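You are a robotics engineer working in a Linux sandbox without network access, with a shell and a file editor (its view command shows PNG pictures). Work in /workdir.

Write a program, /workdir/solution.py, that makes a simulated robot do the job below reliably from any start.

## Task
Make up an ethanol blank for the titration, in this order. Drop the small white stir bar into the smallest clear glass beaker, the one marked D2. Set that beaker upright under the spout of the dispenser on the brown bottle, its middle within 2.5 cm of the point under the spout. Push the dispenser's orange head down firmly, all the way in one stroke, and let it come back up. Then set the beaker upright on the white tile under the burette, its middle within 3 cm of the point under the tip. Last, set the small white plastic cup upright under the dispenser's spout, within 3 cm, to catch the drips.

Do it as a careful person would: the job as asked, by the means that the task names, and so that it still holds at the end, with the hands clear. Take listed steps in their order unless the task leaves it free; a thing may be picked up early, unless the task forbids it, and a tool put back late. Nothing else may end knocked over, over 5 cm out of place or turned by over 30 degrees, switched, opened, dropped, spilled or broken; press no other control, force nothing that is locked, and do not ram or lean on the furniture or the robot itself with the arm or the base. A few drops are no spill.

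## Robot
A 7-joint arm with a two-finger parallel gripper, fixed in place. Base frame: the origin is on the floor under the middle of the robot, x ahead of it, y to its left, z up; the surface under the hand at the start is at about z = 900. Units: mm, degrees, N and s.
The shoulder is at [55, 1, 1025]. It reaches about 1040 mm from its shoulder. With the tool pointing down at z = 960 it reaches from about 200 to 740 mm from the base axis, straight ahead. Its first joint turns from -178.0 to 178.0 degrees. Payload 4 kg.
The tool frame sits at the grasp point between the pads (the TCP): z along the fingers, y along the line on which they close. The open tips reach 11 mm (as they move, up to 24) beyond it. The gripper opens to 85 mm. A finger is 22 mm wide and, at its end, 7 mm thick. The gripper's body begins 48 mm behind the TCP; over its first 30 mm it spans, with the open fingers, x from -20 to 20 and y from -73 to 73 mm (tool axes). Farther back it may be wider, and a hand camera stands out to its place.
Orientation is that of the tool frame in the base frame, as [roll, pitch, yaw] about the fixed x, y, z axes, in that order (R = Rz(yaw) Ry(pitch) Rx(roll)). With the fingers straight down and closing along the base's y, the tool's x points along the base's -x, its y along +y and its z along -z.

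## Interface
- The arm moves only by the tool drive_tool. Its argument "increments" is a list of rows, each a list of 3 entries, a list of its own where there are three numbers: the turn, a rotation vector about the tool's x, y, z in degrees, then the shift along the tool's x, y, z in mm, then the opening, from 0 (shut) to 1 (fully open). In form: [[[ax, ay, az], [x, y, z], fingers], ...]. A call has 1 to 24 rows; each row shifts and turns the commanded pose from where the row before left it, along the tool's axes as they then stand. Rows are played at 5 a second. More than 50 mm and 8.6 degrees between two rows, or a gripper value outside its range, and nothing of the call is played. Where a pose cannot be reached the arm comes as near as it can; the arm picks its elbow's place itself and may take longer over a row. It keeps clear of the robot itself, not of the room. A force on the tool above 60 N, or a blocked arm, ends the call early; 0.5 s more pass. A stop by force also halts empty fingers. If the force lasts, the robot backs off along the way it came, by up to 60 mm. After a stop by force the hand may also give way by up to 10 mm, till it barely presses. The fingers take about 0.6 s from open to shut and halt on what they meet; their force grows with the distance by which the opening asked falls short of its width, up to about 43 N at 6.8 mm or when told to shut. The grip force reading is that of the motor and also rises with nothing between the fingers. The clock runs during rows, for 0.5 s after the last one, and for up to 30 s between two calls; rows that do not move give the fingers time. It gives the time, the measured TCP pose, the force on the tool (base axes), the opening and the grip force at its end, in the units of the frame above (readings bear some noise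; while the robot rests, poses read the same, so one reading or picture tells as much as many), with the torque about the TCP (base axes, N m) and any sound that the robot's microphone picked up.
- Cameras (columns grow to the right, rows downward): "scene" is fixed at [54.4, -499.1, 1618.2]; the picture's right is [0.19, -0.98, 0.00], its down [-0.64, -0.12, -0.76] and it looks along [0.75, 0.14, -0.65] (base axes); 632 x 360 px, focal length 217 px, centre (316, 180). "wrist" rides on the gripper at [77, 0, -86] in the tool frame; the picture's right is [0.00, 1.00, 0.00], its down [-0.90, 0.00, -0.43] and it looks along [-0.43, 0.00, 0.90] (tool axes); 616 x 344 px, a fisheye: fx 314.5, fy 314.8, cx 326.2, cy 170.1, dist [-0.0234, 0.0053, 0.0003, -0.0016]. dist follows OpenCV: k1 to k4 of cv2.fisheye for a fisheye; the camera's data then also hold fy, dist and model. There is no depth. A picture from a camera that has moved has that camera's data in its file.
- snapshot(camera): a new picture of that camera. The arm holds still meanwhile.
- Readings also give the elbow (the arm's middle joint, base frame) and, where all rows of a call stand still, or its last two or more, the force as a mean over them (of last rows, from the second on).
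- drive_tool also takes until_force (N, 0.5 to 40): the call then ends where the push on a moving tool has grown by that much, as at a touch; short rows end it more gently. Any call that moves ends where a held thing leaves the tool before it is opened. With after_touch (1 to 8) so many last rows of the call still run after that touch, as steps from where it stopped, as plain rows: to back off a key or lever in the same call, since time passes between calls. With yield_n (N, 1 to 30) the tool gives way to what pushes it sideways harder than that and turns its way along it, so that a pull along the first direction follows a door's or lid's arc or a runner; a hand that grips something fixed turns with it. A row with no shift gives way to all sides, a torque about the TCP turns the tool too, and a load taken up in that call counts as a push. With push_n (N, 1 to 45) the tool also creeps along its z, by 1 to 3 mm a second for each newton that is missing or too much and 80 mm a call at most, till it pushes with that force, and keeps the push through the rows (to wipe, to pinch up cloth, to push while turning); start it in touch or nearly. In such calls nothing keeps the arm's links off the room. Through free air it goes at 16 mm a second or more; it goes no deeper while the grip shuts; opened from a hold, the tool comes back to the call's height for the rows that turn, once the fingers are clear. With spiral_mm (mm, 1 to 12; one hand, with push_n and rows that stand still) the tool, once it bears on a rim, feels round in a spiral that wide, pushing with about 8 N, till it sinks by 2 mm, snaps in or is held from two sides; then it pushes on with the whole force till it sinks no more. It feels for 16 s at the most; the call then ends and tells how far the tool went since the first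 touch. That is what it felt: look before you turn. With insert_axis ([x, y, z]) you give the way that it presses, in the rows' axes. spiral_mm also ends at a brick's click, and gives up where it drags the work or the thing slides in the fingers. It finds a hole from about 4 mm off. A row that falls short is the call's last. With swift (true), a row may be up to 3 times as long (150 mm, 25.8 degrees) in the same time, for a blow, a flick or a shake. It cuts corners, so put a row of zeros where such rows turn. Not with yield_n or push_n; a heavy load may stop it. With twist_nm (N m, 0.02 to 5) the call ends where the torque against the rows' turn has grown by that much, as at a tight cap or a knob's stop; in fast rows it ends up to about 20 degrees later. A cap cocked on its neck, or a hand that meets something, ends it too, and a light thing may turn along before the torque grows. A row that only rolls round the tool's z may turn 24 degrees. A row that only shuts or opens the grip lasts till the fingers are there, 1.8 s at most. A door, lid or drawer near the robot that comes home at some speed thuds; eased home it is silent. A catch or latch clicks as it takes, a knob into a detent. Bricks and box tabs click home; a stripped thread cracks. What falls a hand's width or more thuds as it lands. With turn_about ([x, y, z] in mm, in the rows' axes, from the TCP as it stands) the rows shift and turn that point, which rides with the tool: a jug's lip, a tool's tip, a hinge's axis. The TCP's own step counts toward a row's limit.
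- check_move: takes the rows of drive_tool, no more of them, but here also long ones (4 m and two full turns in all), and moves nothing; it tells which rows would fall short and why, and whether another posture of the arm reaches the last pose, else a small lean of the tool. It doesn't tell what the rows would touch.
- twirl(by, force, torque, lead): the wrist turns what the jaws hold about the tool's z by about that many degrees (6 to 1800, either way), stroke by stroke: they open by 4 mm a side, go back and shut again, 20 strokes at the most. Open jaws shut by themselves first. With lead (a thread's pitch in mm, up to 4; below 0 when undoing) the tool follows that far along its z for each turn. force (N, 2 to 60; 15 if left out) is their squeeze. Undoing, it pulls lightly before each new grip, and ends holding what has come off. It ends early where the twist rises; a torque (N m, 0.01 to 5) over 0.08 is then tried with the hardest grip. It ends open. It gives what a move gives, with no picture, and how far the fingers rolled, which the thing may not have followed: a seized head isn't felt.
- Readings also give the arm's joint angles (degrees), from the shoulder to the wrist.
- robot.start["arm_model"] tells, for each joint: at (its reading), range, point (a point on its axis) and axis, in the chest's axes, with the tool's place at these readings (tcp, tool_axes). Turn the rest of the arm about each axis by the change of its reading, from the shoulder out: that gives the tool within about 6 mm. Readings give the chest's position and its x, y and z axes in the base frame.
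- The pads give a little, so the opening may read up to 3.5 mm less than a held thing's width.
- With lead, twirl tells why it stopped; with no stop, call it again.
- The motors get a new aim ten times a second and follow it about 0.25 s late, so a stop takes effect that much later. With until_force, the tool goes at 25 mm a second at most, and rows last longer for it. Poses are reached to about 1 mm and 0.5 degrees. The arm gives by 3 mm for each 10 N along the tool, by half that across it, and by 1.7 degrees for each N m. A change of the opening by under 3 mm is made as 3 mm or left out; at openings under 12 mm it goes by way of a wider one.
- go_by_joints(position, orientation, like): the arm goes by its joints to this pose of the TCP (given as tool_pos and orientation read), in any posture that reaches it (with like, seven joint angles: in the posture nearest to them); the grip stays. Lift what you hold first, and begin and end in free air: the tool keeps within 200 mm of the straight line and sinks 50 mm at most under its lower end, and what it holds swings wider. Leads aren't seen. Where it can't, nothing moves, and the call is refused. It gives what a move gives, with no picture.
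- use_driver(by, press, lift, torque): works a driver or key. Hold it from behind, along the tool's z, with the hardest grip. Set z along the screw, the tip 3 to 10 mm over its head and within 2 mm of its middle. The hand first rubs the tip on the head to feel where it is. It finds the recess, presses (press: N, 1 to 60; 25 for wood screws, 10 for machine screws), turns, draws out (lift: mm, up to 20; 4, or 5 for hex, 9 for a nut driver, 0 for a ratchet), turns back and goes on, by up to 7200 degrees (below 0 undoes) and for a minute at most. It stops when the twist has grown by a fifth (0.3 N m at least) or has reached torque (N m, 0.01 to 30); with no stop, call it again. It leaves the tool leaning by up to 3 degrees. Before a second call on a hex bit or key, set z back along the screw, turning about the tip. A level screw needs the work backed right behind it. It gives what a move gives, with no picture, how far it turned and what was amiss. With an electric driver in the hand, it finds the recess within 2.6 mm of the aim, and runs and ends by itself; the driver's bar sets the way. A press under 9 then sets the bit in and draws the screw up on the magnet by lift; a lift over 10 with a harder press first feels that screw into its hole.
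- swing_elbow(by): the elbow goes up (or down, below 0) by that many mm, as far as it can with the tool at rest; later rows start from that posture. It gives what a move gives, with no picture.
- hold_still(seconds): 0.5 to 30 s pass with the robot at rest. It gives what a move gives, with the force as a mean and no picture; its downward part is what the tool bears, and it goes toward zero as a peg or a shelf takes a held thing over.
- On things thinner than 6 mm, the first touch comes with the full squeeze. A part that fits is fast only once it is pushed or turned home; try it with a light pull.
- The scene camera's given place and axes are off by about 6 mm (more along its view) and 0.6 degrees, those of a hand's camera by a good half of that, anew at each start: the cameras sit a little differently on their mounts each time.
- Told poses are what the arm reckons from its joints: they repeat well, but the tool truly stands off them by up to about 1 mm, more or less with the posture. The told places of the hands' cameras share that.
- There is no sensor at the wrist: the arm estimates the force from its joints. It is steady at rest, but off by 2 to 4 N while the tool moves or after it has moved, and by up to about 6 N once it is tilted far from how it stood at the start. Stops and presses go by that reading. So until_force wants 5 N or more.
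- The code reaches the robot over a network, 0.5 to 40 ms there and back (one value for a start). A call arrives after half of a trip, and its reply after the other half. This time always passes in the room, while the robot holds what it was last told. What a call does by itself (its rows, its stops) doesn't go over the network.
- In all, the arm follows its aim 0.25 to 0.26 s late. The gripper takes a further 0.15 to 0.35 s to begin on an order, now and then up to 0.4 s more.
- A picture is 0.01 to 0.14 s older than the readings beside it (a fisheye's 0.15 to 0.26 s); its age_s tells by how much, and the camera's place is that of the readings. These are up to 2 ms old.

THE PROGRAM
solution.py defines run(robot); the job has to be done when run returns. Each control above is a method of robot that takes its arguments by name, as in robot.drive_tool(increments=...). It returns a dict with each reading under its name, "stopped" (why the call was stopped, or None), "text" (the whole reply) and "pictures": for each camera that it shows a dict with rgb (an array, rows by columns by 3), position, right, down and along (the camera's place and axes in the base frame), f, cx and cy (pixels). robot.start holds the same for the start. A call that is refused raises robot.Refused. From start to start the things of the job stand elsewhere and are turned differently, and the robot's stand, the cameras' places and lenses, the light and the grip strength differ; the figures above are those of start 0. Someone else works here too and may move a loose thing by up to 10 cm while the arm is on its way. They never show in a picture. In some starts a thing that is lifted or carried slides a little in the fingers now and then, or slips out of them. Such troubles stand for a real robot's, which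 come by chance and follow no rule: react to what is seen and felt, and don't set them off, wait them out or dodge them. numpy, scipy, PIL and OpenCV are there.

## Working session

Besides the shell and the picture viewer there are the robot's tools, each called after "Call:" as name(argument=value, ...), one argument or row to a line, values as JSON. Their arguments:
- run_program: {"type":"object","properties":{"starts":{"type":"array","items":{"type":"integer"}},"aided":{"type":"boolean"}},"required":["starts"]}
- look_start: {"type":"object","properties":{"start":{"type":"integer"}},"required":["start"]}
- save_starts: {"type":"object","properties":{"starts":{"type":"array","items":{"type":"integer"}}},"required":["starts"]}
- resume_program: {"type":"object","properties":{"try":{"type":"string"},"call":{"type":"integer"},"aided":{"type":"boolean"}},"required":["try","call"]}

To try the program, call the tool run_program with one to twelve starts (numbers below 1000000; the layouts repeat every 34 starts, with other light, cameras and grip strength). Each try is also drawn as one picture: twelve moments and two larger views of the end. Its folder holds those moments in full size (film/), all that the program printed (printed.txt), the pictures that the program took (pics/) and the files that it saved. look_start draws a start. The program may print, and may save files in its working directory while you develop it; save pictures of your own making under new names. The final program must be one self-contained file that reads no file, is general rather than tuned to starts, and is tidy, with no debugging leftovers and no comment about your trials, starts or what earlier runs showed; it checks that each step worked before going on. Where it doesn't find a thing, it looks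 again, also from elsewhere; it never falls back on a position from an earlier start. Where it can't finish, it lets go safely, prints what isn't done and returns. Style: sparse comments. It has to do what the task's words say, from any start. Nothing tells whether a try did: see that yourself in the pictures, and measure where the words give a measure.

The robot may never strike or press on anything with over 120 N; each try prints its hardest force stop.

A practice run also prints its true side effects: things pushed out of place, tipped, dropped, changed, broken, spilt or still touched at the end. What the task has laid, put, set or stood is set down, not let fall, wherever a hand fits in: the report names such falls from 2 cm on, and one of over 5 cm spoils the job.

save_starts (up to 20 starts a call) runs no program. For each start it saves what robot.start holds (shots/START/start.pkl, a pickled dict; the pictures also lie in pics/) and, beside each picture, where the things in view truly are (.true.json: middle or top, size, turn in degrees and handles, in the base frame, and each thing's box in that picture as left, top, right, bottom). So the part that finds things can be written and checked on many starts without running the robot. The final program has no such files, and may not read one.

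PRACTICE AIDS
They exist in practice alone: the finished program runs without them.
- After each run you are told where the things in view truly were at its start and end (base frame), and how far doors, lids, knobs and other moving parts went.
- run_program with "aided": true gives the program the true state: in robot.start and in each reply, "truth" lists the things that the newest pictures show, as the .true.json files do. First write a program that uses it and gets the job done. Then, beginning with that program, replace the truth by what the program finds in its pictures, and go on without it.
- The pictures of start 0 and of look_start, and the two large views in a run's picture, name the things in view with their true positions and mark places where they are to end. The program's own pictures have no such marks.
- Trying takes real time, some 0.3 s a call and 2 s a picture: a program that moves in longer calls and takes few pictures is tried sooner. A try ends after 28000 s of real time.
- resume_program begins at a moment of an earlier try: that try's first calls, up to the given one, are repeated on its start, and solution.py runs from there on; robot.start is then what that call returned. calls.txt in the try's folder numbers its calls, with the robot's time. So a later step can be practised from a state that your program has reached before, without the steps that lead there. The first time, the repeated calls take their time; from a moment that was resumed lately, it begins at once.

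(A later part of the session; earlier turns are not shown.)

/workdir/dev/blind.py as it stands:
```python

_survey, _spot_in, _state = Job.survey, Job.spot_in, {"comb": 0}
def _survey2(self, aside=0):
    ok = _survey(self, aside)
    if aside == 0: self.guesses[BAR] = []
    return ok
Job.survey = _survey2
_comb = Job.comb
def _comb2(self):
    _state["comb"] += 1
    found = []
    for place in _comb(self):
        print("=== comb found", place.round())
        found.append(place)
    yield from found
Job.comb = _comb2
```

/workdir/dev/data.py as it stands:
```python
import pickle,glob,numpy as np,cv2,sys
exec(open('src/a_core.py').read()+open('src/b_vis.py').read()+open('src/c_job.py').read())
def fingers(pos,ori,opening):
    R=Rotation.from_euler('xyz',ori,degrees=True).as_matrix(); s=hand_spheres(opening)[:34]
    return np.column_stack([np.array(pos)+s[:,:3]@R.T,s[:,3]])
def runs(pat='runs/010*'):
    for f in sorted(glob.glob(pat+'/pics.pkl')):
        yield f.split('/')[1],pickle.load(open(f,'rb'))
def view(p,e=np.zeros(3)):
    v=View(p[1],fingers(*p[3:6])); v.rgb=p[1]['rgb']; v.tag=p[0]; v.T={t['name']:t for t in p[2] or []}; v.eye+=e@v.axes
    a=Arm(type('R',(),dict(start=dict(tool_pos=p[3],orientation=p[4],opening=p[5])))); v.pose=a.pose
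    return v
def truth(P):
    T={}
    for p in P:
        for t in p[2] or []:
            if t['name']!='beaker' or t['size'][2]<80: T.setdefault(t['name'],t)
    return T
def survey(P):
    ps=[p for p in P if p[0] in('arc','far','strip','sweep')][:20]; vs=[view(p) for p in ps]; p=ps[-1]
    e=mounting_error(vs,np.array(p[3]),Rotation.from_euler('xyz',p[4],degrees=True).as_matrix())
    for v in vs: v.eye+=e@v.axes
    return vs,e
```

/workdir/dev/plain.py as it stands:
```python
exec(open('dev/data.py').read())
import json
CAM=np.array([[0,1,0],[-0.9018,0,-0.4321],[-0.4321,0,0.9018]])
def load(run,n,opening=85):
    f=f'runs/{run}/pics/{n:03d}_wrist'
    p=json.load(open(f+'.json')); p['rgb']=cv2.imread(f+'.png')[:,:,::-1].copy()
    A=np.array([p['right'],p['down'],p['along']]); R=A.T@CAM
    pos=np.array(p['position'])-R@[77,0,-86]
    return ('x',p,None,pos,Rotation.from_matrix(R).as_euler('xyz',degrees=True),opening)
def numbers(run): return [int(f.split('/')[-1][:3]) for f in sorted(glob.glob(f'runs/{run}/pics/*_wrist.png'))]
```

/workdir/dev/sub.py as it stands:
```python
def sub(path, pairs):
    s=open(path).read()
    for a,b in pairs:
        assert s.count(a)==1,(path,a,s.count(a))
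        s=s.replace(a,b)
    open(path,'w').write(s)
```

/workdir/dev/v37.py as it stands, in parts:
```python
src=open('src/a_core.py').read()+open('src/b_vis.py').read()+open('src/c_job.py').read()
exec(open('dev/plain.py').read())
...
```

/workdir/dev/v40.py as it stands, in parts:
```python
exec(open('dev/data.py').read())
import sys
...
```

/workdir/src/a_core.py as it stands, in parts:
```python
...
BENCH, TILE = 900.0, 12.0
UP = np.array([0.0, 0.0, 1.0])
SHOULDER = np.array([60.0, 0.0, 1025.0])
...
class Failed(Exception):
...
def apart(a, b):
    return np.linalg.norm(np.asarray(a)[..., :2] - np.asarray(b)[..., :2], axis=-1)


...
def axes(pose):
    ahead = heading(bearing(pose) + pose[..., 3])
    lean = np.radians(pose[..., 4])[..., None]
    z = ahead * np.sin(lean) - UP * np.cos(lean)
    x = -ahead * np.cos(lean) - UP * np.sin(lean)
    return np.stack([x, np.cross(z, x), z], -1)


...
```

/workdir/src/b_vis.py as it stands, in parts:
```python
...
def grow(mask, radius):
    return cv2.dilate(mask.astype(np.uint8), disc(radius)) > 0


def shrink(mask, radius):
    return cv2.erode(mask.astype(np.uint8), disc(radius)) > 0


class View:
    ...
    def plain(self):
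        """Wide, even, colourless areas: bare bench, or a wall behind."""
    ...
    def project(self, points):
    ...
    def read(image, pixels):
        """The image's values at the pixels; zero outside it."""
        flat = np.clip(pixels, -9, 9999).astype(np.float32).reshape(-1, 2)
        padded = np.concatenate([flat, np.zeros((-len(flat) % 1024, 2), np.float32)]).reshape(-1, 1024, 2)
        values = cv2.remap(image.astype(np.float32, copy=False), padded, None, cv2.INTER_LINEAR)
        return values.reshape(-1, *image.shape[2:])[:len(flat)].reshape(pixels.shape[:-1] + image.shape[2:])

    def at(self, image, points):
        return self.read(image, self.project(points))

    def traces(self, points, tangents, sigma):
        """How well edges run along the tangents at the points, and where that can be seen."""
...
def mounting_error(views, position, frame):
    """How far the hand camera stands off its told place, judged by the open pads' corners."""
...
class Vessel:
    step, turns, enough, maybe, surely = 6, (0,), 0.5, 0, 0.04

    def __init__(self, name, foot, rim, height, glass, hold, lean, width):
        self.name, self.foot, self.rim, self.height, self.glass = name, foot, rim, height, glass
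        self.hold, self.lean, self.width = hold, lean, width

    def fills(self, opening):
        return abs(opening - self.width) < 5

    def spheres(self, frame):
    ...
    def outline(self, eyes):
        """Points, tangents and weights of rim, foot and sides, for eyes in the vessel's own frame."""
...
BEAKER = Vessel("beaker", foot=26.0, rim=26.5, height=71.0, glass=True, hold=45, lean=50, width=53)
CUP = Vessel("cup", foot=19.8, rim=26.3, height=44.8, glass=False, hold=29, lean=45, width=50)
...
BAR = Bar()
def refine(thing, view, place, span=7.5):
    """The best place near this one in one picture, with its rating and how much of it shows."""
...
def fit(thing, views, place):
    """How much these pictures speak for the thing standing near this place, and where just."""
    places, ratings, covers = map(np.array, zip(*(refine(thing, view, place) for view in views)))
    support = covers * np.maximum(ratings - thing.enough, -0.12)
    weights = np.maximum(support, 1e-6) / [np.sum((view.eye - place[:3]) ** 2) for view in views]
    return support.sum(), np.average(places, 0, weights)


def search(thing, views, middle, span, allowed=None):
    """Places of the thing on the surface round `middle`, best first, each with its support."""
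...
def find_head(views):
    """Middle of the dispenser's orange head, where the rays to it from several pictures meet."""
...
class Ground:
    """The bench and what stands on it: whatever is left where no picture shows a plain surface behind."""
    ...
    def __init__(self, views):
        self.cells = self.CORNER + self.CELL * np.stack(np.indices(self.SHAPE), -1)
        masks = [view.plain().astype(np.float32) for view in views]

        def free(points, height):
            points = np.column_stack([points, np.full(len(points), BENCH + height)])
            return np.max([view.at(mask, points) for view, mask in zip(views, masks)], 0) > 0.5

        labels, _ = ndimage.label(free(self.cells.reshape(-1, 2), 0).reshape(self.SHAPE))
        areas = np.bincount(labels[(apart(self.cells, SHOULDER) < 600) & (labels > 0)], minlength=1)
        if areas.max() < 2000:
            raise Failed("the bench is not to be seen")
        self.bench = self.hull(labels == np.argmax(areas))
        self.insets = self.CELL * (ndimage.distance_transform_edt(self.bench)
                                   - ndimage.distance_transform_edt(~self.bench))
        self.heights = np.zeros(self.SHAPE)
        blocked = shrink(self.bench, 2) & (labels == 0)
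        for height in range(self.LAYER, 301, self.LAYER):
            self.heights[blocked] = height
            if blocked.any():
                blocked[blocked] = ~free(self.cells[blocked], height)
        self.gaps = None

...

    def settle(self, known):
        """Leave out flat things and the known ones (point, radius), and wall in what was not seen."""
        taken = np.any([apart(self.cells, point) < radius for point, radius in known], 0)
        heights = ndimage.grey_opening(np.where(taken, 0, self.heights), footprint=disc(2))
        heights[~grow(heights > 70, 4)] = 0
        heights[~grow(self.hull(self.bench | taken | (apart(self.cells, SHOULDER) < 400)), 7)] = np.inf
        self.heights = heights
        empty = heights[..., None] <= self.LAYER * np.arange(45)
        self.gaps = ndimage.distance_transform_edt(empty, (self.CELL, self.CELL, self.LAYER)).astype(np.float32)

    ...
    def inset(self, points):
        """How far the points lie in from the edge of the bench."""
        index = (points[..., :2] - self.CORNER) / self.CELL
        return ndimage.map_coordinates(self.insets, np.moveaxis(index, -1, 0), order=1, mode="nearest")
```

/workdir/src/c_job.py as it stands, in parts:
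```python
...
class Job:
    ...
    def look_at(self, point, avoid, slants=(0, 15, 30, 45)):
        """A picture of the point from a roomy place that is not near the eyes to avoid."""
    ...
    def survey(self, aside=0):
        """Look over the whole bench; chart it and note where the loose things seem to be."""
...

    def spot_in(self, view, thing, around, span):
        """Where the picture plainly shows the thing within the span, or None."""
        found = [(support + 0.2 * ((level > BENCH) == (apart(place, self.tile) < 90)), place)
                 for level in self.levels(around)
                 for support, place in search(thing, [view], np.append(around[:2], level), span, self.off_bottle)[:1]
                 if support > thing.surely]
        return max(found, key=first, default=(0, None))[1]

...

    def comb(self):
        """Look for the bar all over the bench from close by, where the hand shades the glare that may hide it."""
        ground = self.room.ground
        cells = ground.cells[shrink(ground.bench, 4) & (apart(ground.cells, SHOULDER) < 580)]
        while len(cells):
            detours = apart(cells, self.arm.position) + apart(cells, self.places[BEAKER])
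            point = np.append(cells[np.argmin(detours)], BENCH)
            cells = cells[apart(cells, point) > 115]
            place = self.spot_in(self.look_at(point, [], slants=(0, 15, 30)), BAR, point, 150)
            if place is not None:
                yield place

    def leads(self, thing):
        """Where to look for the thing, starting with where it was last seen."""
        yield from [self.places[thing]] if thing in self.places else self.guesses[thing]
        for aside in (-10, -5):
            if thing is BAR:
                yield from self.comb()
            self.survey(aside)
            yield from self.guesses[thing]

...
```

View /workdir/dev/m1.png

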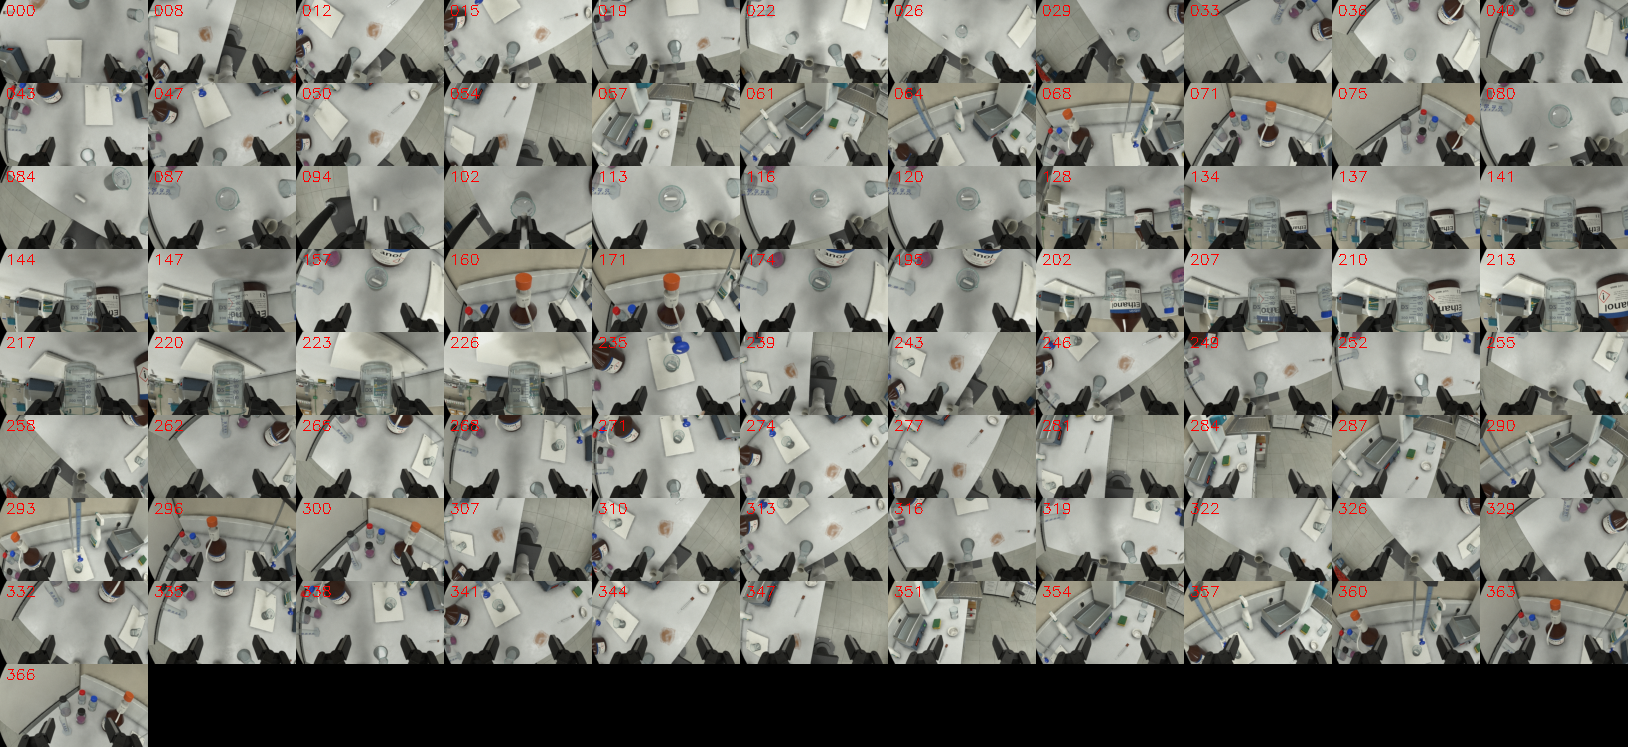

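View /workdir/dev/m.png

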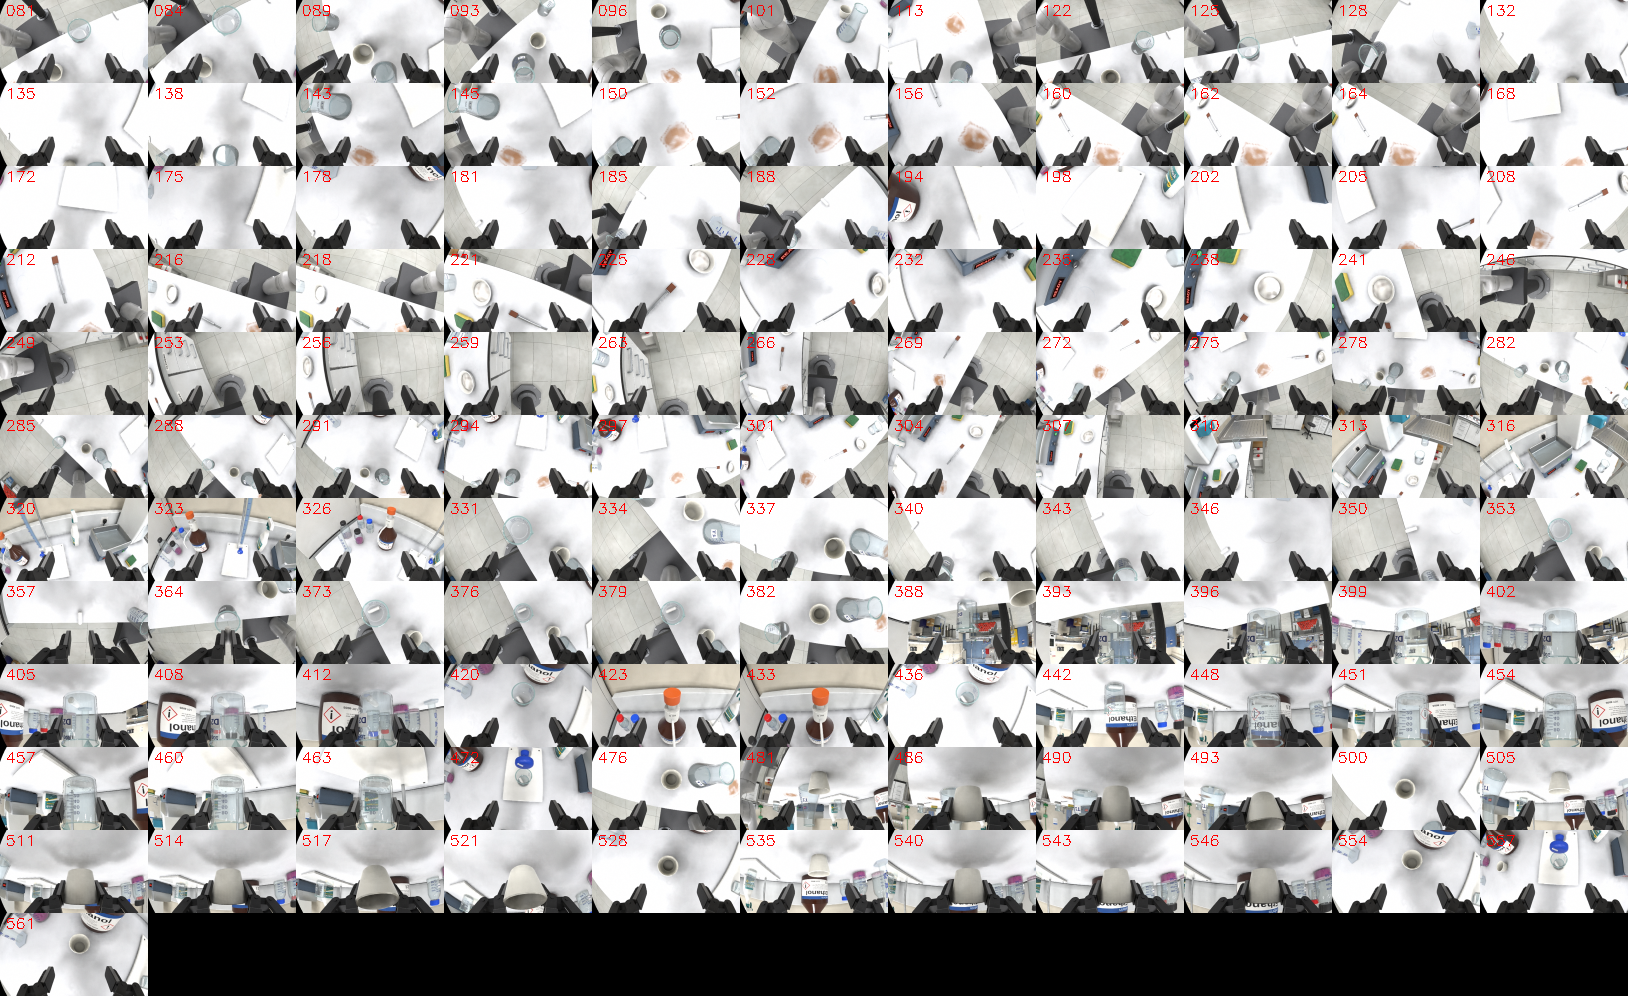

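```bash
cd /workdir && cat > dev/rs.py <<'E'
exec(open('dev/plain.py').read())
class Fake:
    Refused=RuntimeError
    def __init__(s,p): s.start={'tool_pos':p[3],'orientation':p[4],'opening':p[5]}
def resurvey(run, first=1):
    ns=numbers(run)[first:first+20]; ps=[load(run,n) for n in ns]; vs=[view(p) for p in ps]
    job=Job(Fake(ps[-1])); it=iter([vs[:7],vs[7:14],vs[14:]]); job.sweep=lambda *a:next(it)
    assert job.survey()
    return job,vs,ns
def gmap(job,marks=()):
    g=job.room.ground
    im=np.zeros(g.SHAPE+(3,),np.uint8); im[g.bench]=200
    h=g.heights; im[(h>0)&np.isfinite(h)]=(0,0,255); im[np.isinf(h)]=(80,40,0)
    im=cv2.resize(im,None,fx=2,fy=2,interpolation=cv2.INTER_NEAREST)
    for p in [SHOULDER,*marks]:
        i,j=(np.array(p[:2])-g.CORNER)/g.CELL*2; cv2.circle(im,(int(j),int(i)),5,(0,255,0),1)
    return im[::-1,::-1].copy()
E
python - <<'E'
exec(open('dev/rs.py').read())
ims=[]
for run,thing,pl in (('037_start521',CUP,(155,84,900,0)),('037_start517',BAR,(197,473,900,1))):
    job,vs,ns=resurvey(run)
    pl=np.array(pl,float)
    print(run,{t.name:[g.round().tolist() for g in gs] for t,gs in job.guesses.items()},'inset',job.room.ground.inset(pl[None]))
    for n,v in zip(ns[:14],vs):
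        p,r,c=refine(thing,v,pl)
        if c>0.1: print(n,p.round(),round(float(r),2),round(float(c),2),v.project(pl[:3]).round())
    print(fit(thing,vs[:14],pl))
    ims.append(gmap(job,[pl]))
cv2.imwrite('dev/m.png',np.hstack(ims))
a=[cv2.imread(f'runs/037_start521/pics/{n:03d}_wrist.png') for n in (19,22,26,84)]
cv2.imwrite('dev/m1.png',np.vstack([np.hstack(a[:2]),np.hstack(a[2:])]))
E
```

```text
037_start521 {'beaker': [[294.0, 202.0, 900.0, 0.0]], 'cup': [[157.0, 85.0, 900.0, 0.0]], 'stir bar': [[196.0, 258.0, 900.0, 88.0]]} inset [25.]
8 [156.  81. 900.   0.] 0.42 0.59 [266. 316.]
12 [158.  83. 900.   0.] 0.46 1.0 [258. 299.]
15 [158.  82. 900.   0.] 0.55 1.0 [259. 280.]
19 [156.  85. 900.   0.] 0.39 1.0 [269. 260.]
22 [154.  84. 900.   0.] 0.58 1.0 [291. 247.]
26 [158.  86. 900.   0.] 0.56 1.0 [320. 239.]
29 [156.  85. 900.   0.] 0.58 1.0 [352. 242.]
33 [162.  94. 900.   0.] 0.52 0.46 [353. 349.]
36 [161.  95. 900.   0.] 0.37 0.58 [326. 345.]
40 [164.  82. 900.   0.] 0.32 0.12 [296. 349.]
(np.float64(-0.0024401903563772524), array([156.6500431 ,  84.76237518, 900.        ,   0.        ]))
037_start517 {'beaker': [[207.0, 308.0, 900.0, 0.0]], 'cup': [[282.0, 191.0, 900.0, 0.0]], 'stir bar': [[307.0, 179.0, 900.0, 83.0]]} inset [87.70556301]
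19 [189. 472. 900.  15.] 0.33 1.0 [ 89. 247.]
22 [192. 471. 900.  -9.] 0.37 1.0 [ 82. 164.]
26 [190. 473. 900.  -9.] 0.38 1.0 [124.  73.]
29 [186. 464. 900.  -1.] -0.0 0.9 [224.  -2.]
33 [194. 476. 900.   1.] 0.22 1.0 [236. 105.]
36 [194. 473. 900.   3.] 0.28 1.0 [151. 148.]
39 [194. 471. 900.   5.] 0.28 1.0 [ 94. 221.]
43 [194. 469. 900.  15.] 0.3 1.0 [ 72. 300.]
(np.float32(-0.9483), array([190.13019074, 468.78199881, 900.        ,  -2.19971534]))
```

View /workdir/dev/m1.png

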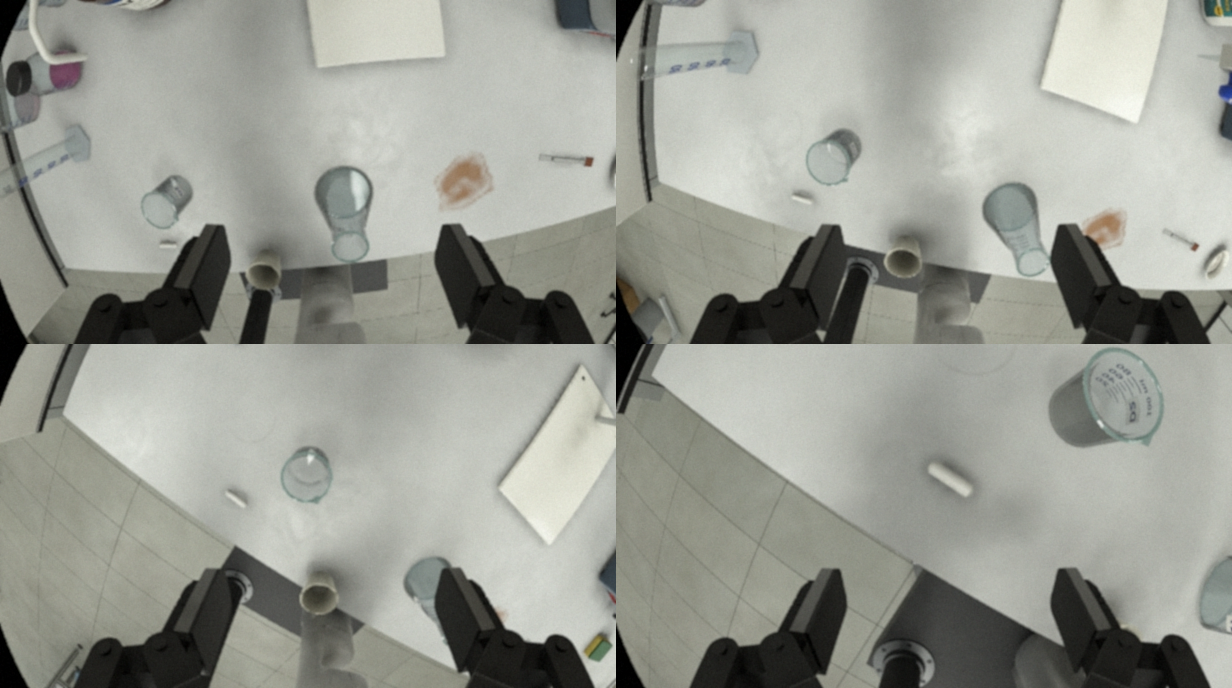

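View /workdir/dev/m.png

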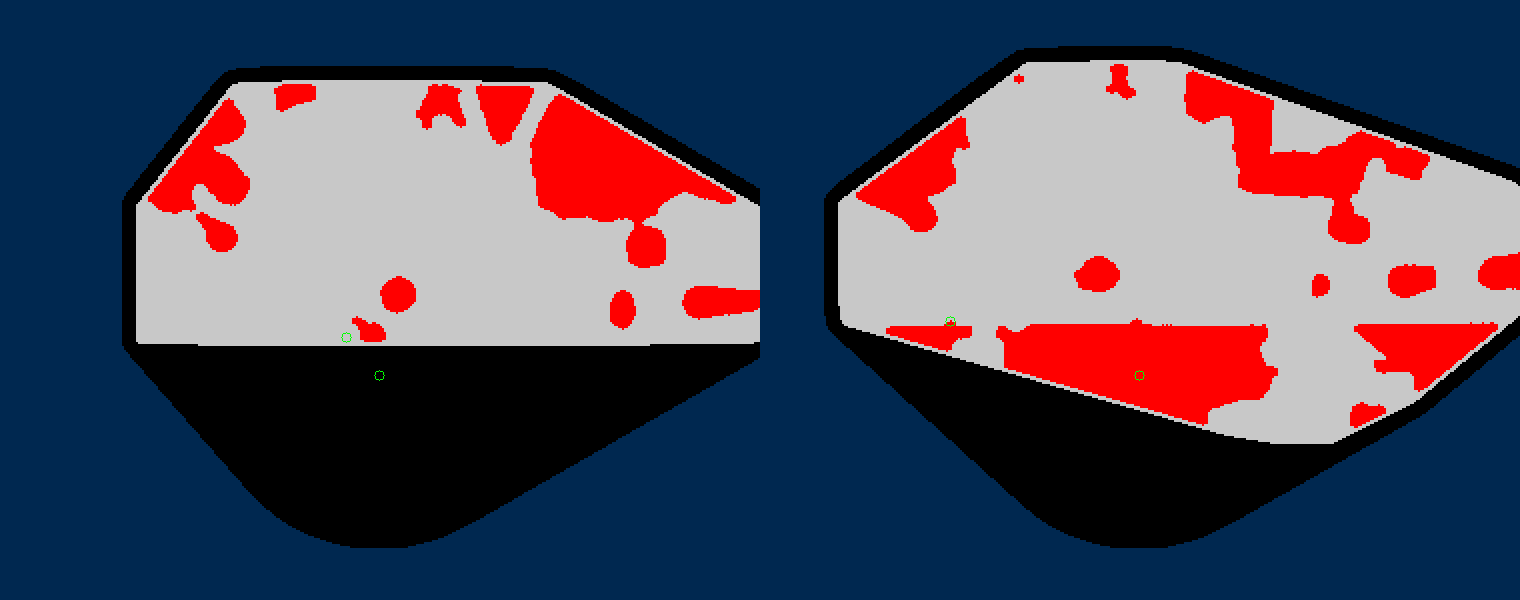

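```bash
cd /workdir && cat > dev/t_bench.py <<'E'
exec(open('dev/rs.py').read())
import os
out={}
names=[os.path.basename(d) for d in sorted(glob.glob('runs/028*')+glob.glob('runs/036*')+glob.glob('runs/037*'))]
def stats(vs):
    cells=Ground.CORNER+Ground.CELL*np.stack(np.indices(Ground.SHAPE),-1)
    pts=np.column_stack([cells.reshape(-1,2),np.full(cells[...,0].size,BENCH)])
    fr=np.array([v.at(v.plain().astype(np.float32),pts)>0.5 for v in vs]).sum(0).reshape(Ground.SHAPE)
    se=np.array([v.at(v.valid,pts)>0.5 for v in vs]).sum(0).reshape(Ground.SHAPE)
    return fr.astype(np.uint8),se.astype(np.uint8)
for run in names:
    ns=numbers(run)[1:21]; ps=[load(run,n) for n in ns]; vs=[view(p) for p in ps]; p=ps[-1]
    e=mounting_error(vs,np.array(p[3]),Rotation.from_euler('xyz',p[4],degrees=True).as_matrix())
    for v in vs: v.eye+=e@v.axes
    out[run]=stats(vs)
for pat in ('runs/026*','runs/027*','runs/029*','runs/030*','runs/031*','runs/033*','runs/025*','runs/024*'):
    for name,P in runs(pat):
        try: vs,e=survey(P)
        except Exception as x: continue
        if len(vs)==20: out[name]=stats(vs)
pickle.dump(out,open('dev/benchstats.pkl','wb')); print(len(out))
E
time python dev/t_bench.py
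```

```text
105
real	3m8.087s
user	3m35.313s
sys	0m3.104s
```

```bash
cd /workdir && cat > dev/t_bench2.py <<'E'
exec(open('dev/data.py').read())
S=pickle.load(open('dev/benchstats.pkl','rb'))
cells=Ground.CORNER+Ground.CELL*np.stack(np.indices(Ground.SHAPE),-1)
def hull(mask):
    labels,_=ndimage.label(mask)
    areas=np.bincount(labels[(apart(cells,SHOULDER)<600)&(labels>0)],minlength=1)
    m=labels==np.argmax(areas)
    return cv2.fillConvexPoly(np.zeros(Ground.SHAPE,np.uint8),cv2.convexHull(cv2.findNonZero(m.astype(np.uint8))),1)>0
def edge(h): return int(apart(cells[h],SHOULDER).min())
rules={'old':lambda f,s:f>0,'3rd':lambda f,s:(f>0)&(f*3>=s),'half':lambda f,s:(f>0)&(f*2>=s)}
rows=[]
for name,(f,s) in S.items():
    f=f.astype(int);s=s.astype(int)
    hs={k:hull(r(f,s)) for k,r in rules.items()}
    rows.append((int(name.split('start')[1])%34,name,[(edge(h),int(h.sum()*25/1e4)) for h in hs.values()]))
for r in sorted(rows):
    e=[x[0] for x in r[2]]; a=[x[1] for x in r[2]]
    if max(e)-min(e)>4 or min(a)<0.8*max(a) or min(e)<60: print(*r)
print(np.percentile([r[2][2][1]/r[2][0][1] for r in rows],[0,10,50,100]),np.percentile([r[2][1][1]/r[2][0][1] for r in rows],[0,10,50,100]))
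f,s=S['037_start517']
im=np.hstack([np.clip(f/np.maximum(s,1)*255,0,255).astype(np.uint8)[::-1,::-1],((f>0)*255).astype(np.uint8)[::-1,::-1]])
cv2.imwrite('dev/m.png',cv2.resize(im,None,fx=1.6,fy=1.6))
E
python dev/t_bench2.py
```

```text
0 024_start68 [(190, 78), (194, 67), (194, 62)]
1 028_start205 [(75, 85), (80, 79), (80, 76)]
1 030_start307 [(75, 88), (75, 79), (80, 74)]
1 031_start307 [(75, 92), (75, 80), (80, 74)]
1 036_start511 [(80, 86), (80, 62), (80, 60)]
2 024_start70 [(175, 85), (175, 76), (175, 62)]
2 031_start308 [(180, 77), (180, 61), (180, 55)]
2 037_start512 [(175, 83), (180, 60), (180, 54)]
3 031_start309 [(141, 85), (141, 65), (145, 63)]
4 028_start208 [(0, 124), (194, 65), (194, 62)]
5 028_start209 [(192, 81), (194, 64), (194, 61)]
7 029_start279 [(125, 91), (125, 76), (130, 55)]
7 029_start313 [(125, 95), (125, 82), (125, 55)]
7 029_start347 [(125, 85), (125, 75), (125, 55)]
7 029_start381 [(125, 91), (130, 83), (130, 54)]
7 029_start415 [(125, 90), (125, 76), (130, 54)]
7 030_start415 [(125, 92), (125, 77), (130, 55)]
7 037_start517 [(0, 119), (125, 83), (125, 70)]
8 025_start76 [(145, 81), (145, 64), (148, 62)]
8 031_start314 [(145, 85), (145, 67), (148, 62)]
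8 037_start518 [(141, 86), (141, 65), (143, 64)]
10 025_start78 [(141, 85), (145, 77), (145, 65)]
11 025_start79 [(75, 84), (80, 77), (80, 71)]
11 037_start521 [(75, 90), (80, 78), (80, 76)]
13 037_start523 [(141, 79), (141, 63), (141, 62)]
14 025_start82 [(141, 82), (145, 66), (145, 62)]
17 026_start85 [(141, 83), (141, 80), (141, 61)]
19 026_start87 [(190, 80), (190, 64), (194, 62)]
20 033_start54 [(141, 86), (145, 69), (145, 63)]
21 026_start89 [(125, 90), (130, 82), (130, 77)]
22 026_start90 [(120, 85), (125, 78), (125, 77)]
23 026_start91 [(125, 86), (130, 80), (130, 58)]
24 036_start500 [(125, 84), (125, 79), (130, 67)]
26 024_start60 [(175, 81), (175, 61), (180, 57)]
26 026_start94 [(175, 67), (175, 60), (180, 54)]
26 036_start502 [(175, 84), (175, 76), (175, 58)]
27 026_start95 [(75, 83), (80, 62), (80, 56)]
28 024_start62 [(125, 85), (130, 79), (130, 76)]
28 036_start504 [(125, 87), (130, 79), (130, 77)]
29 024_start63 [(141, 81), (141, 63), (141, 58)]
29 027_start97 [(141, 85), (145, 80), (145, 61)]
29 030_start301 [(137, 90), (145, 85), (145, 80)]
29 036_start505 [(145, 83), (145, 63), (145, 61)]
30 024_start64 [(75, 91), (80, 76), (80, 73)]
30 028_start200 [(75, 88), (80, 80), (80, 76)]
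30 030_start302 [(75, 85), (80, 80), (80, 74)]
31 027_start99 [(175, 68), (180, 64), (180, 61)]
31 028_start201 [(175, 69), (175, 65), (180, 62)]
31 031_start303 [(175, 69), (175, 63), (180, 60)]
31 036_start507 [(175, 71), (180, 67), (180, 63)]
32 024_start66 [(175, 85), (175, 82), (180, 78)]
32 028_start202 [(175, 86), (175, 64), (175, 60)]
32 030_start304 [(175, 85), (175, 61), (175, 59)]
32 036_start508 [(175, 68), (180, 64), (180, 61)]
33 024_start67 [(75, 83), (75, 67), (80, 56)]
33 028_start203 [(75, 82), (75, 74), (75, 57)]
33 031_start305 [(75, 84), (75, 79), (75, 61)]
33 036_start509 [(75, 84), (80, 61), (80, 55)]
[0.5        0.67453068 0.84090909 0.92771084] [0.52419355 0.76130404 0.91176471 0.97590361]
```

View /workdir/dev/m.png

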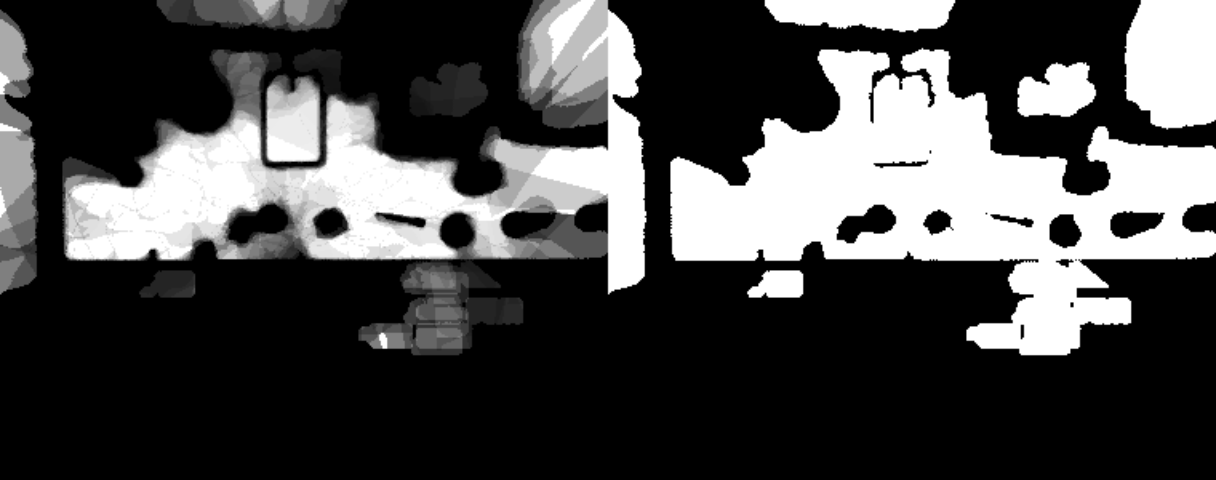

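```bash
cd /workdir && cat > dev/t_bench3.py <<'E'
src=open('dev/t_bench2.py').read()
exec(src[:src.index("rules=")])
def H(m): return cv2.fillConvexPoly(np.zeros(Ground.SHAPE,np.uint8),cv2.convexHull(cv2.findNonZero(m.astype(np.uint8))),1)>0
for name,(f,s) in S.items():
    f=f.astype(int);s=s.astype(int)
    old=hull(f>0); sure=hull(f>0.4*s)
    floor=H(sure|(apart(cells,SHOULDER)<400))&~grow(sure,2)
    new=hull((f>0)&~floor)
    if (old^new).sum()>100: print(name,edge(old),edge(new),old.sum(),new.sum(),sure.sum())
E
python dev/t_bench3.py
python - <<'E'
exec(open('dev/rs.py').read())
run='037_start521'; pl=np.array([155,84,900,0.])
for n in (15,19,22,26,29,80,87,113,116,120):
    v=view(load(run,n)); p,r,c=refine(CUP,v,pl)
    points,tangents,weights,out=CUP.outline(v.eye-p[None,:3]); points=points+p[:3]
    match,seen=v.traces(points,tangents,1.2); rim=points[:,:24]
    print(n,p.round(),'r %.2f c %.2f shape %.2f'%(r,c,(weights*seen*match).sum()/((weights*seen).sum()+.03)),'in',np.round(np.percentile(v.at(v.yellow,rim-3*out),[20,50,80]),3),'out',np.round(np.percentile(v.at(v.yellow,rim+7*out),[20,50,80]),3),'light',np.round(np.percentile(v.at(v.light,rim+7*out),[20,50,80]),2))
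E
```

```text
028_start208 0 185 49992 30447 25186
037_start513 141 141 34898 33987 30997
037_start517 0 120 47735 36658 28819
027_start98 80 80 34167 33107 29699
029_start268 75 75 35178 34075 29610
030_start302 75 75 34348 33428 30416
030_start305 75 75 33532 32567 29589
030_start307 75 75 35362 34300 30235
031_start311 190 190 34602 33548 29962
033_start309 141 141 33809 32848 31059
025_start79 75 75 33835 32844 29111
025_start83 141 141 36986 36029 31207
024_start64 75 75 36715 35592 29775
15 [155.  81. 900.   0.] r 0.55 c 1.00 shape 0.55 in [0.069 0.073 0.084] out [0.006 0.041 0.054] light [-0.44 -0.18  0.  ]
19 [154.  83. 900.   0.] r 0.39 c 1.00 shape 0.39 in [0.074 0.08  0.086] out [-0.003  0.011  0.046] light [-0.74 -0.55 -0.28]
22 [153.  82. 900.   0.] r 0.58 c 1.00 shape 0.58 in [0.068 0.079 0.089] out [0.008 0.022 0.044] light [-0.65 -0.56 -0.31]
26 [158.  82. 900.   0.] r 0.57 c 1.00 shape 0.57 in [0.066 0.085 0.101] out [0.013 0.023 0.053] light [-0.6  -0.46 -0.27]
29 [158.  82. 900.   0.] r 0.58 c 1.00 shape 0.58 in [0.054 0.072 0.103] out [0.008 0.036 0.05 ] light [-0.69 -0.24 -0.13]
80 [155.  83. 900.   0.] r 0.57 c 0.51 shape 0.57 in [0.069 0.076 0.1  ] out [0.016 0.038 0.051] light [-0.83 -0.58 -0.22]
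87 [154.  82. 900.   0.] r 0.65 c 0.51 shape 0.65 in [0.071 0.086 0.103] out [0.015 0.034 0.05 ] light [-0.72 -0.55 -0.19]
113 [154.  83. 900.   0.] r 0.66 c 0.52 shape 0.66 in [0.075 0.085 0.096] out [0.019 0.034 0.049] light [-1.1  -0.54 -0.18]
116 [154.  82. 900.   0.] r 0.59 c 0.50 shape 0.59 in [0.054 0.066 0.082] out [0.005 0.035 0.044] light [-0.67 -0.5  -0.14]
120 [153.  81. 900.   0.] r 0.63 c 0.50 shape 0.63 in [0.071 0.082 0.099] out [0.015 0.039 0.052] light [-0.72 -0.56 -0.17]
```

```bash
cd /workdir && cat > dev/t_sup.py <<'E'
exec(open('dev/rs.py').read())
import os,sys
cv2.setNumThreads(1)
part=int(sys.argv[1])
L={}
for pat in ('runs/024*','runs/025*','runs/026*','runs/027*','runs/029*','runs/030*'):
    for name,P in runs(pat):
        T=truth(P[:20])
        if 'sample cup' in T and 'beaker' in T and 'stir bar' in T: L.setdefault(int(name.split('start')[1])%34,{CUP:T['sample cup']['centre'],BEAKER:T['beaker']['centre'],BAR:T['stir bar']['centre']})
jobs=[('u',os.path.basename(d)) for d in sorted(glob.glob('runs/028*')+glob.glob('runs/036*')+glob.glob('runs/037*'))]
jobs+=[('a',os.path.basename(d)) for p in ('024','025','026','027','029','030','031') for d in sorted(glob.glob(f'runs/{p}*'))]
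for kind,run in jobs[part::2]:
    lay=int(run.split('start')[1])%34
    if lay not in L: continue
    if kind=='u': ps=[load(run,n) for n in numbers(run)[1:21]]
    else:
        try: ps=[p for p in pickle.load(open(f'runs/{run}/pics.pkl','rb')) if p[0]=='sweep'][:20]
        except Exception: continue
    if len(ps)<20: continue
    vs=[view(p) for p in ps]; p=ps[-1]
    e=mounting_error(vs,np.array(p[3]),Rotation.from_euler('xyz',p[4],degrees=True).as_matrix())
    for v in vs: v.eye+=e@v.axes
    g=Ground(vs); head=find_head(vs[14:])
    row=[]
    for t in (BEAKER,CUP):
        f=search(t,vs[:14],np.append(SHOULDER[:2],BENCH),740,lambda c:(g.inset(c)>-12)&(apart(c,head)>85))
        tr=[s for s,p in f if apart(p,L[lay][t])<15]; fa=[s for s,p in f if apart(p,L[lay][t])>=40]
        row+=[max(tr,default=-9),max(fa,default=-9)]
    print(run,lay,*['%.2f'%x for x in row],flush=True)
E
(OMP_NUM_THREADS=1 python dev/t_sup.py 0 > dev/sup0.txt 2>&1 &  OMP_NUM_THREADS=1 python dev/t_sup.py 1 > dev/sup1.txt 2>&1; wait); cat dev/sup0.txt dev/sup1.txt > dev/sup.txt; wc -l dev/sup.txt
echo lowest true beaker; sort -k3 -g dev/sup.txt | head -4; echo highest false beaker; sort -k4 -gr dev/sup.txt | head -4; echo lowest true cup; sort -k5 -g dev/sup.txt | head -6; echo highest false cup; sort -k6 -gr dev/sup.txt | head -6
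```

```text
102 dev/sup.txt
lowest true beaker
028_start211 7 0.89 -0.77 0.69 -0.75
036_start503 27 0.90 -0.80 0.81 -0.53
024_start61 27 0.91 -0.76 1.29 -0.62
026_start95 27 1.01 -0.63 1.19 -0.68
highest false beaker
029_start347 7 1.08 -0.29 0.97 -0.71
029_start415 7 1.19 -0.34 0.81 -0.75
026_start86 18 2.77 -0.36 0.90 -0.58
029_start245 7 1.43 -0.40 1.17 -0.75
lowest true cup
037_start521 11 1.54 -0.88 0.00 -0.59
028_start200 30 1.81 -0.82 0.03 -0.69
025_start79 11 1.67 -0.91 0.08 -0.50
029_start268 30 1.91 -0.85 0.22 -0.68
027_start98 30 1.79 -0.67 0.28 -0.71
030_start305 33 1.90 -0.90 0.28 -0.73
highest false cup
028_start210 6 1.75 -0.66 1.20 -0.37
025_start79 11 1.67 -0.91 0.08 -0.50
037_start523 13 2.61 -0.51 0.82 -0.53
036_start508 32 2.49 -0.43 2.26 -0.53
036_start503 27 0.90 -0.80 0.81 -0.53
037_start518 8 2.54 -0.71 0.75 -0.56
```

```bash
cd /workdir && python - <<'E'
exec(open('dev/rs.py').read())
run='037_start517'; pl=np.array([197,473,900,1.]); crops=[]
for n in numbers(run)[21:]:
    if n>357: break
    v=view(load(run,n)); px=v.project(pl[:3])
    if not (10<px[0]<606 and 10<px[1]<334) or 263<n<330: continue
    p,r,c=refine(BAR,v,pl)
    print(n,p.round(),'r %.2f c %.2f'%(r,c),px.round(),'dist %d'%np.linalg.norm(v.eye-pl[:3]), 'aim',(v.eye+v.axes[2]*(900-v.eye[2])/v.axes[2][2]).round())
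    im=cv2.copyMakeBorder(v.rgb[:,:,::-1],50,50,50,50,0); x,y=px.astype(int); cr=cv2.resize(im[y:y+100,x:x+100],None,fx=2,fy=2); cv2.putText(cr,str(n),(3,14),0,.5,(0,0,255)); crops.append(cr)
while len(crops)%7: crops.append(crops[0]*0)
cv2.imwrite('dev/m.png',np.vstack([np.hstack(crops[i:i+7]) for i in range(0,len(crops),7)]))
E
```

```text
81 [190. 478. 900.  -9.] r 0.32 c 1.00 [478.  69.] dist 318 aim [223. 298. 900.]
122 [190. 484. 900.   9.] r 0.29 c 1.00 [546. 150.] dist 371 aim [159. 234. 900.]
125 [190. 478. 900.  -9.] r 0.34 c 1.00 [459. 174.] dist 299 aim [169. 353. 900.]
132 [191. 471. 900.  -9.] r 0.49 c 1.00 [ 87. 149.] dist 302 aim [343. 320. 900.]
135 [189. 471. 900.  -9.] r 0.57 c 1.00 [ 37. 218.] dist 393 aim [418. 241. 900.]
175 [186. 462. 900. -13.] r -0.00 c 0.02 [ 32. 309.] dist 492 aim [511. 180. 900.]
178 [190. 470. 900.  -1.] r 0.56 c 1.00 [ 72. 276.] dist 369 aim [455. 347. 900.]
181 [189. 470. 900.  -1.] r 0.72 c 1.00 [145. 235.] dist 279 aim [355. 433. 900.]
185 [195. 474. 900.   5.] r 0.28 c 1.00 [204. 121.] dist 237 aim [290. 499. 900.]
188 [194. 476. 900.  -1.] r 0.74 c 1.00 [350. 153.] dist 286 aim [193. 447. 900.]
337 [193. 472. 900.   5.] r 0.35 c 1.00 [ 62. 208.] dist 344 aim [289. 229. 900.]
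340 [190. 473. 900.  -7.] r 0.36 c 1.00 [114. 113.] dist 282 aim [309. 328. 900.]
343 [196. 473. 900.   3.] r 0.29 c 1.00 [254.  77.] dist 229 aim [219. 391. 900.]
346 [194. 470. 900.   1.] r 0.83 c 1.00 [171. 216.] dist 258 aim [321. 443. 900.]
350 [198. 473. 900.   1.] r 0.92 c 1.00 [328. 132.] dist 224 aim [188. 447. 900.]
357 [194. 470. 900.   1.] r 0.88 c 1.00 [328. 151.] dist 201 aim [183. 474. 900.]
```

View /workdir/dev/m.png

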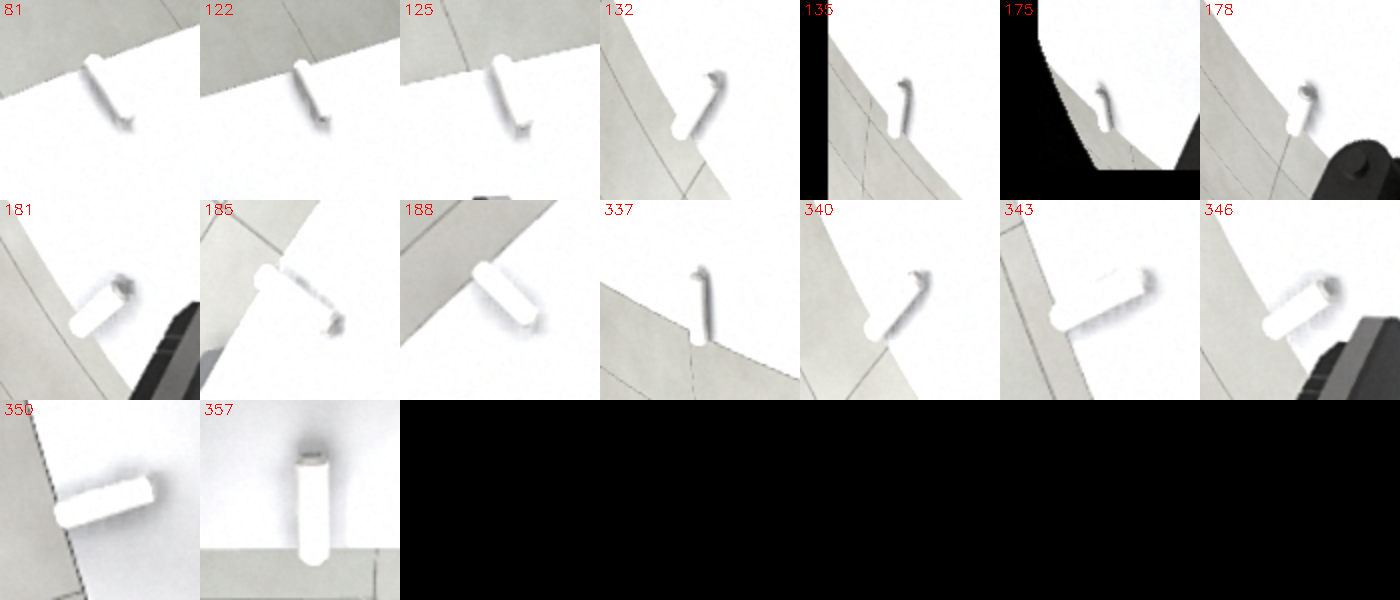

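```bash
cd /workdir && cp -r src dev/src_bak_037 && python - <<'E'
import sys; sys.path.insert(0,'dev')
from sub import sub
sub('src/b_vis.py', [
('''    step, turns, enough, maybe, surely = 6, (0,), 0.5, 0, 0.04
''','''    step, turns, enough, maybe, surely = 6, (0,), 0.5, -0.2, 0.04
'''),
('''        def free(points, height):
            points = np.column_stack([points, np.full(len(points), BENCH + height)])
            return np.max([view.at(mask, points) for view, mask in zip(views, masks)], 0) > 0.5

        labels, _ = ndimage.label(free(self.cells.reshape(-1, 2), 0).reshape(self.SHAPE))
        areas = np.bincount(labels[(apart(self.cells, SHOULDER) < 600) & (labels > 0)], minlength=1)
        if areas.max() < 2000:
            raise Failed("the bench is not to be seen")
        self.bench = self.hull(labels == np.argmax(areas))
''','''        def votes(images, cells, height=0):
            points = np.insert(cells, 2, BENCH + height, axis=-1)
            return np.sum([view.at(image, points) > 0.5 for view, image in zip(views, images)], 0)

        # The floor is plain too, but what lies before the bench's edge is not so in most pictures.
        bare = votes(masks, self.cells)
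        sure = self.expanse(bare > 0.4 * votes([view.valid for view in views], self.cells))
        floor = self.hull(sure | (apart(self.cells, SHOULDER) < 400)) & ~grow(sure, 2)
        self.bench = self.expanse((bare > 0) & ~floor)
'''),
('''        blocked = shrink(self.bench, 2) & (labels == 0)
''','''        blocked = shrink(self.bench, 2) & (bare == 0)
'''),
('''                blocked[blocked] = ~free(self.cells[blocked], height)
''','''                blocked[blocked] = votes(masks, self.cells[blocked], height) == 0
'''),
('''    def settle(self, known):''','''    def expanse(self, mask):
        """The hull of the mask's largest patch within reach."""
        labels, _ = ndimage.label(mask)
        areas = np.bincount(labels[(apart(self.cells, SHOULDER) < 600) & mask], minlength=1)
        if areas.max() < 2000:
            raise Failed("the bench is not to be seen")
        return self.hull(labels == np.argmax(areas))

    def settle(self, known):'''),
])
sub('src/c_job.py', [
('''    def spot_in(self, view, thing, around, span):
        """Where the picture plainly shows the thing within the span, or None."""
''','''    def spot_in(self, view, thing, around, span, strictness=1.0):
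        """Where the picture plainly shows the thing within the span, or None."""
'''),
('''                 if support > thing.surely]
''','''                 if support > strictness * thing.surely]
'''),
('''    def comb(self):
        """Look for the bar all over the bench from close by, where the hand shades the glare that may hide it."""
''','''    def comb(self, thing):
        """Look all over the bench from close by, where the hand shades the glare that may hide the thing."""
'''),
('''apart(cells, self.places[BEAKER])
''','''apart(cells, self.places.get(BEAKER, self.spot))
'''),
('''            place = self.spot_in(self.look_at(point, [], slants=(0, 15, 30)), BAR, point, 150)
''','''            view = self.look_at(point + thing.height / 2 * UP, [], slants=(0, 15, 30))
            place = self.spot_in(view, thing, point, 150, strictness=0.5)
'''),
('''            if thing is BAR:
                yield from self.comb()
''','''            yield from self.comb(thing)
'''),
])
E
sed -i 's/def _comb2(self):/def _comb2(self, thing):/; s/in _comb(self):/in _comb(self, thing):/' dev/blind.py
python - <<'E'
exec(open('dev/rs.py').read())
ims=[]
for run in ('037_start521','037_start517','028_start208','037_start513'):
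    job,vs,ns=resurvey(run)
    print(run,{t.name:[g.round().tolist() for g in gs] for t,gs in job.guesses.items()})
    ims.append(gmap(job,[job.places[CUP],job.places[BEAKER]])[:420])
cv2.imwrite('dev/m.png',np.vstack([np.hstack(ims[:2]),np.hstack(ims[2:])]))
E
```

```text
037_start521 {'beaker': [[294.0, 202.0, 900.0, 0.0], [295.0, 197.0, 900.0, 0.0]], 'cup': [[157.0, 85.0, 900.0, 0.0]], 'stir bar': [[196.0, 258.0, 900.0, 88.0]]}
037_start517 {'beaker': [[207.0, 308.0, 900.0, 0.0]], 'cup': [[282.0, 191.0, 900.0, 0.0]], 'stir bar': [[307.0, 179.0, 900.0, 83.0]]}
028_start208 {'beaker': [[447.0, -144.0, 900.0, 0.0], [451.0, -145.0, 900.0, 0.0]], 'cup': [[258.0, -136.0, 900.0, 0.0]], 'stir bar': [[486.0, -88.0, 900.0, 144.0], [484.0, -86.0, 900.0, 143.0]]}
037_start513 {'beaker': [[396.0, -13.0, 900.0, 0.0]], 'cup': [[330.0, -130.0, 900.0, 0.0]], 'stir bar': [[640.0, 178.0, 900.0, 22.0], [635.0, 177.0, 900.0, 20.0], [646.0, 180.0, 900.0, 28.0], [-196.0, -617.0, 900.0, 7.0]]}
```

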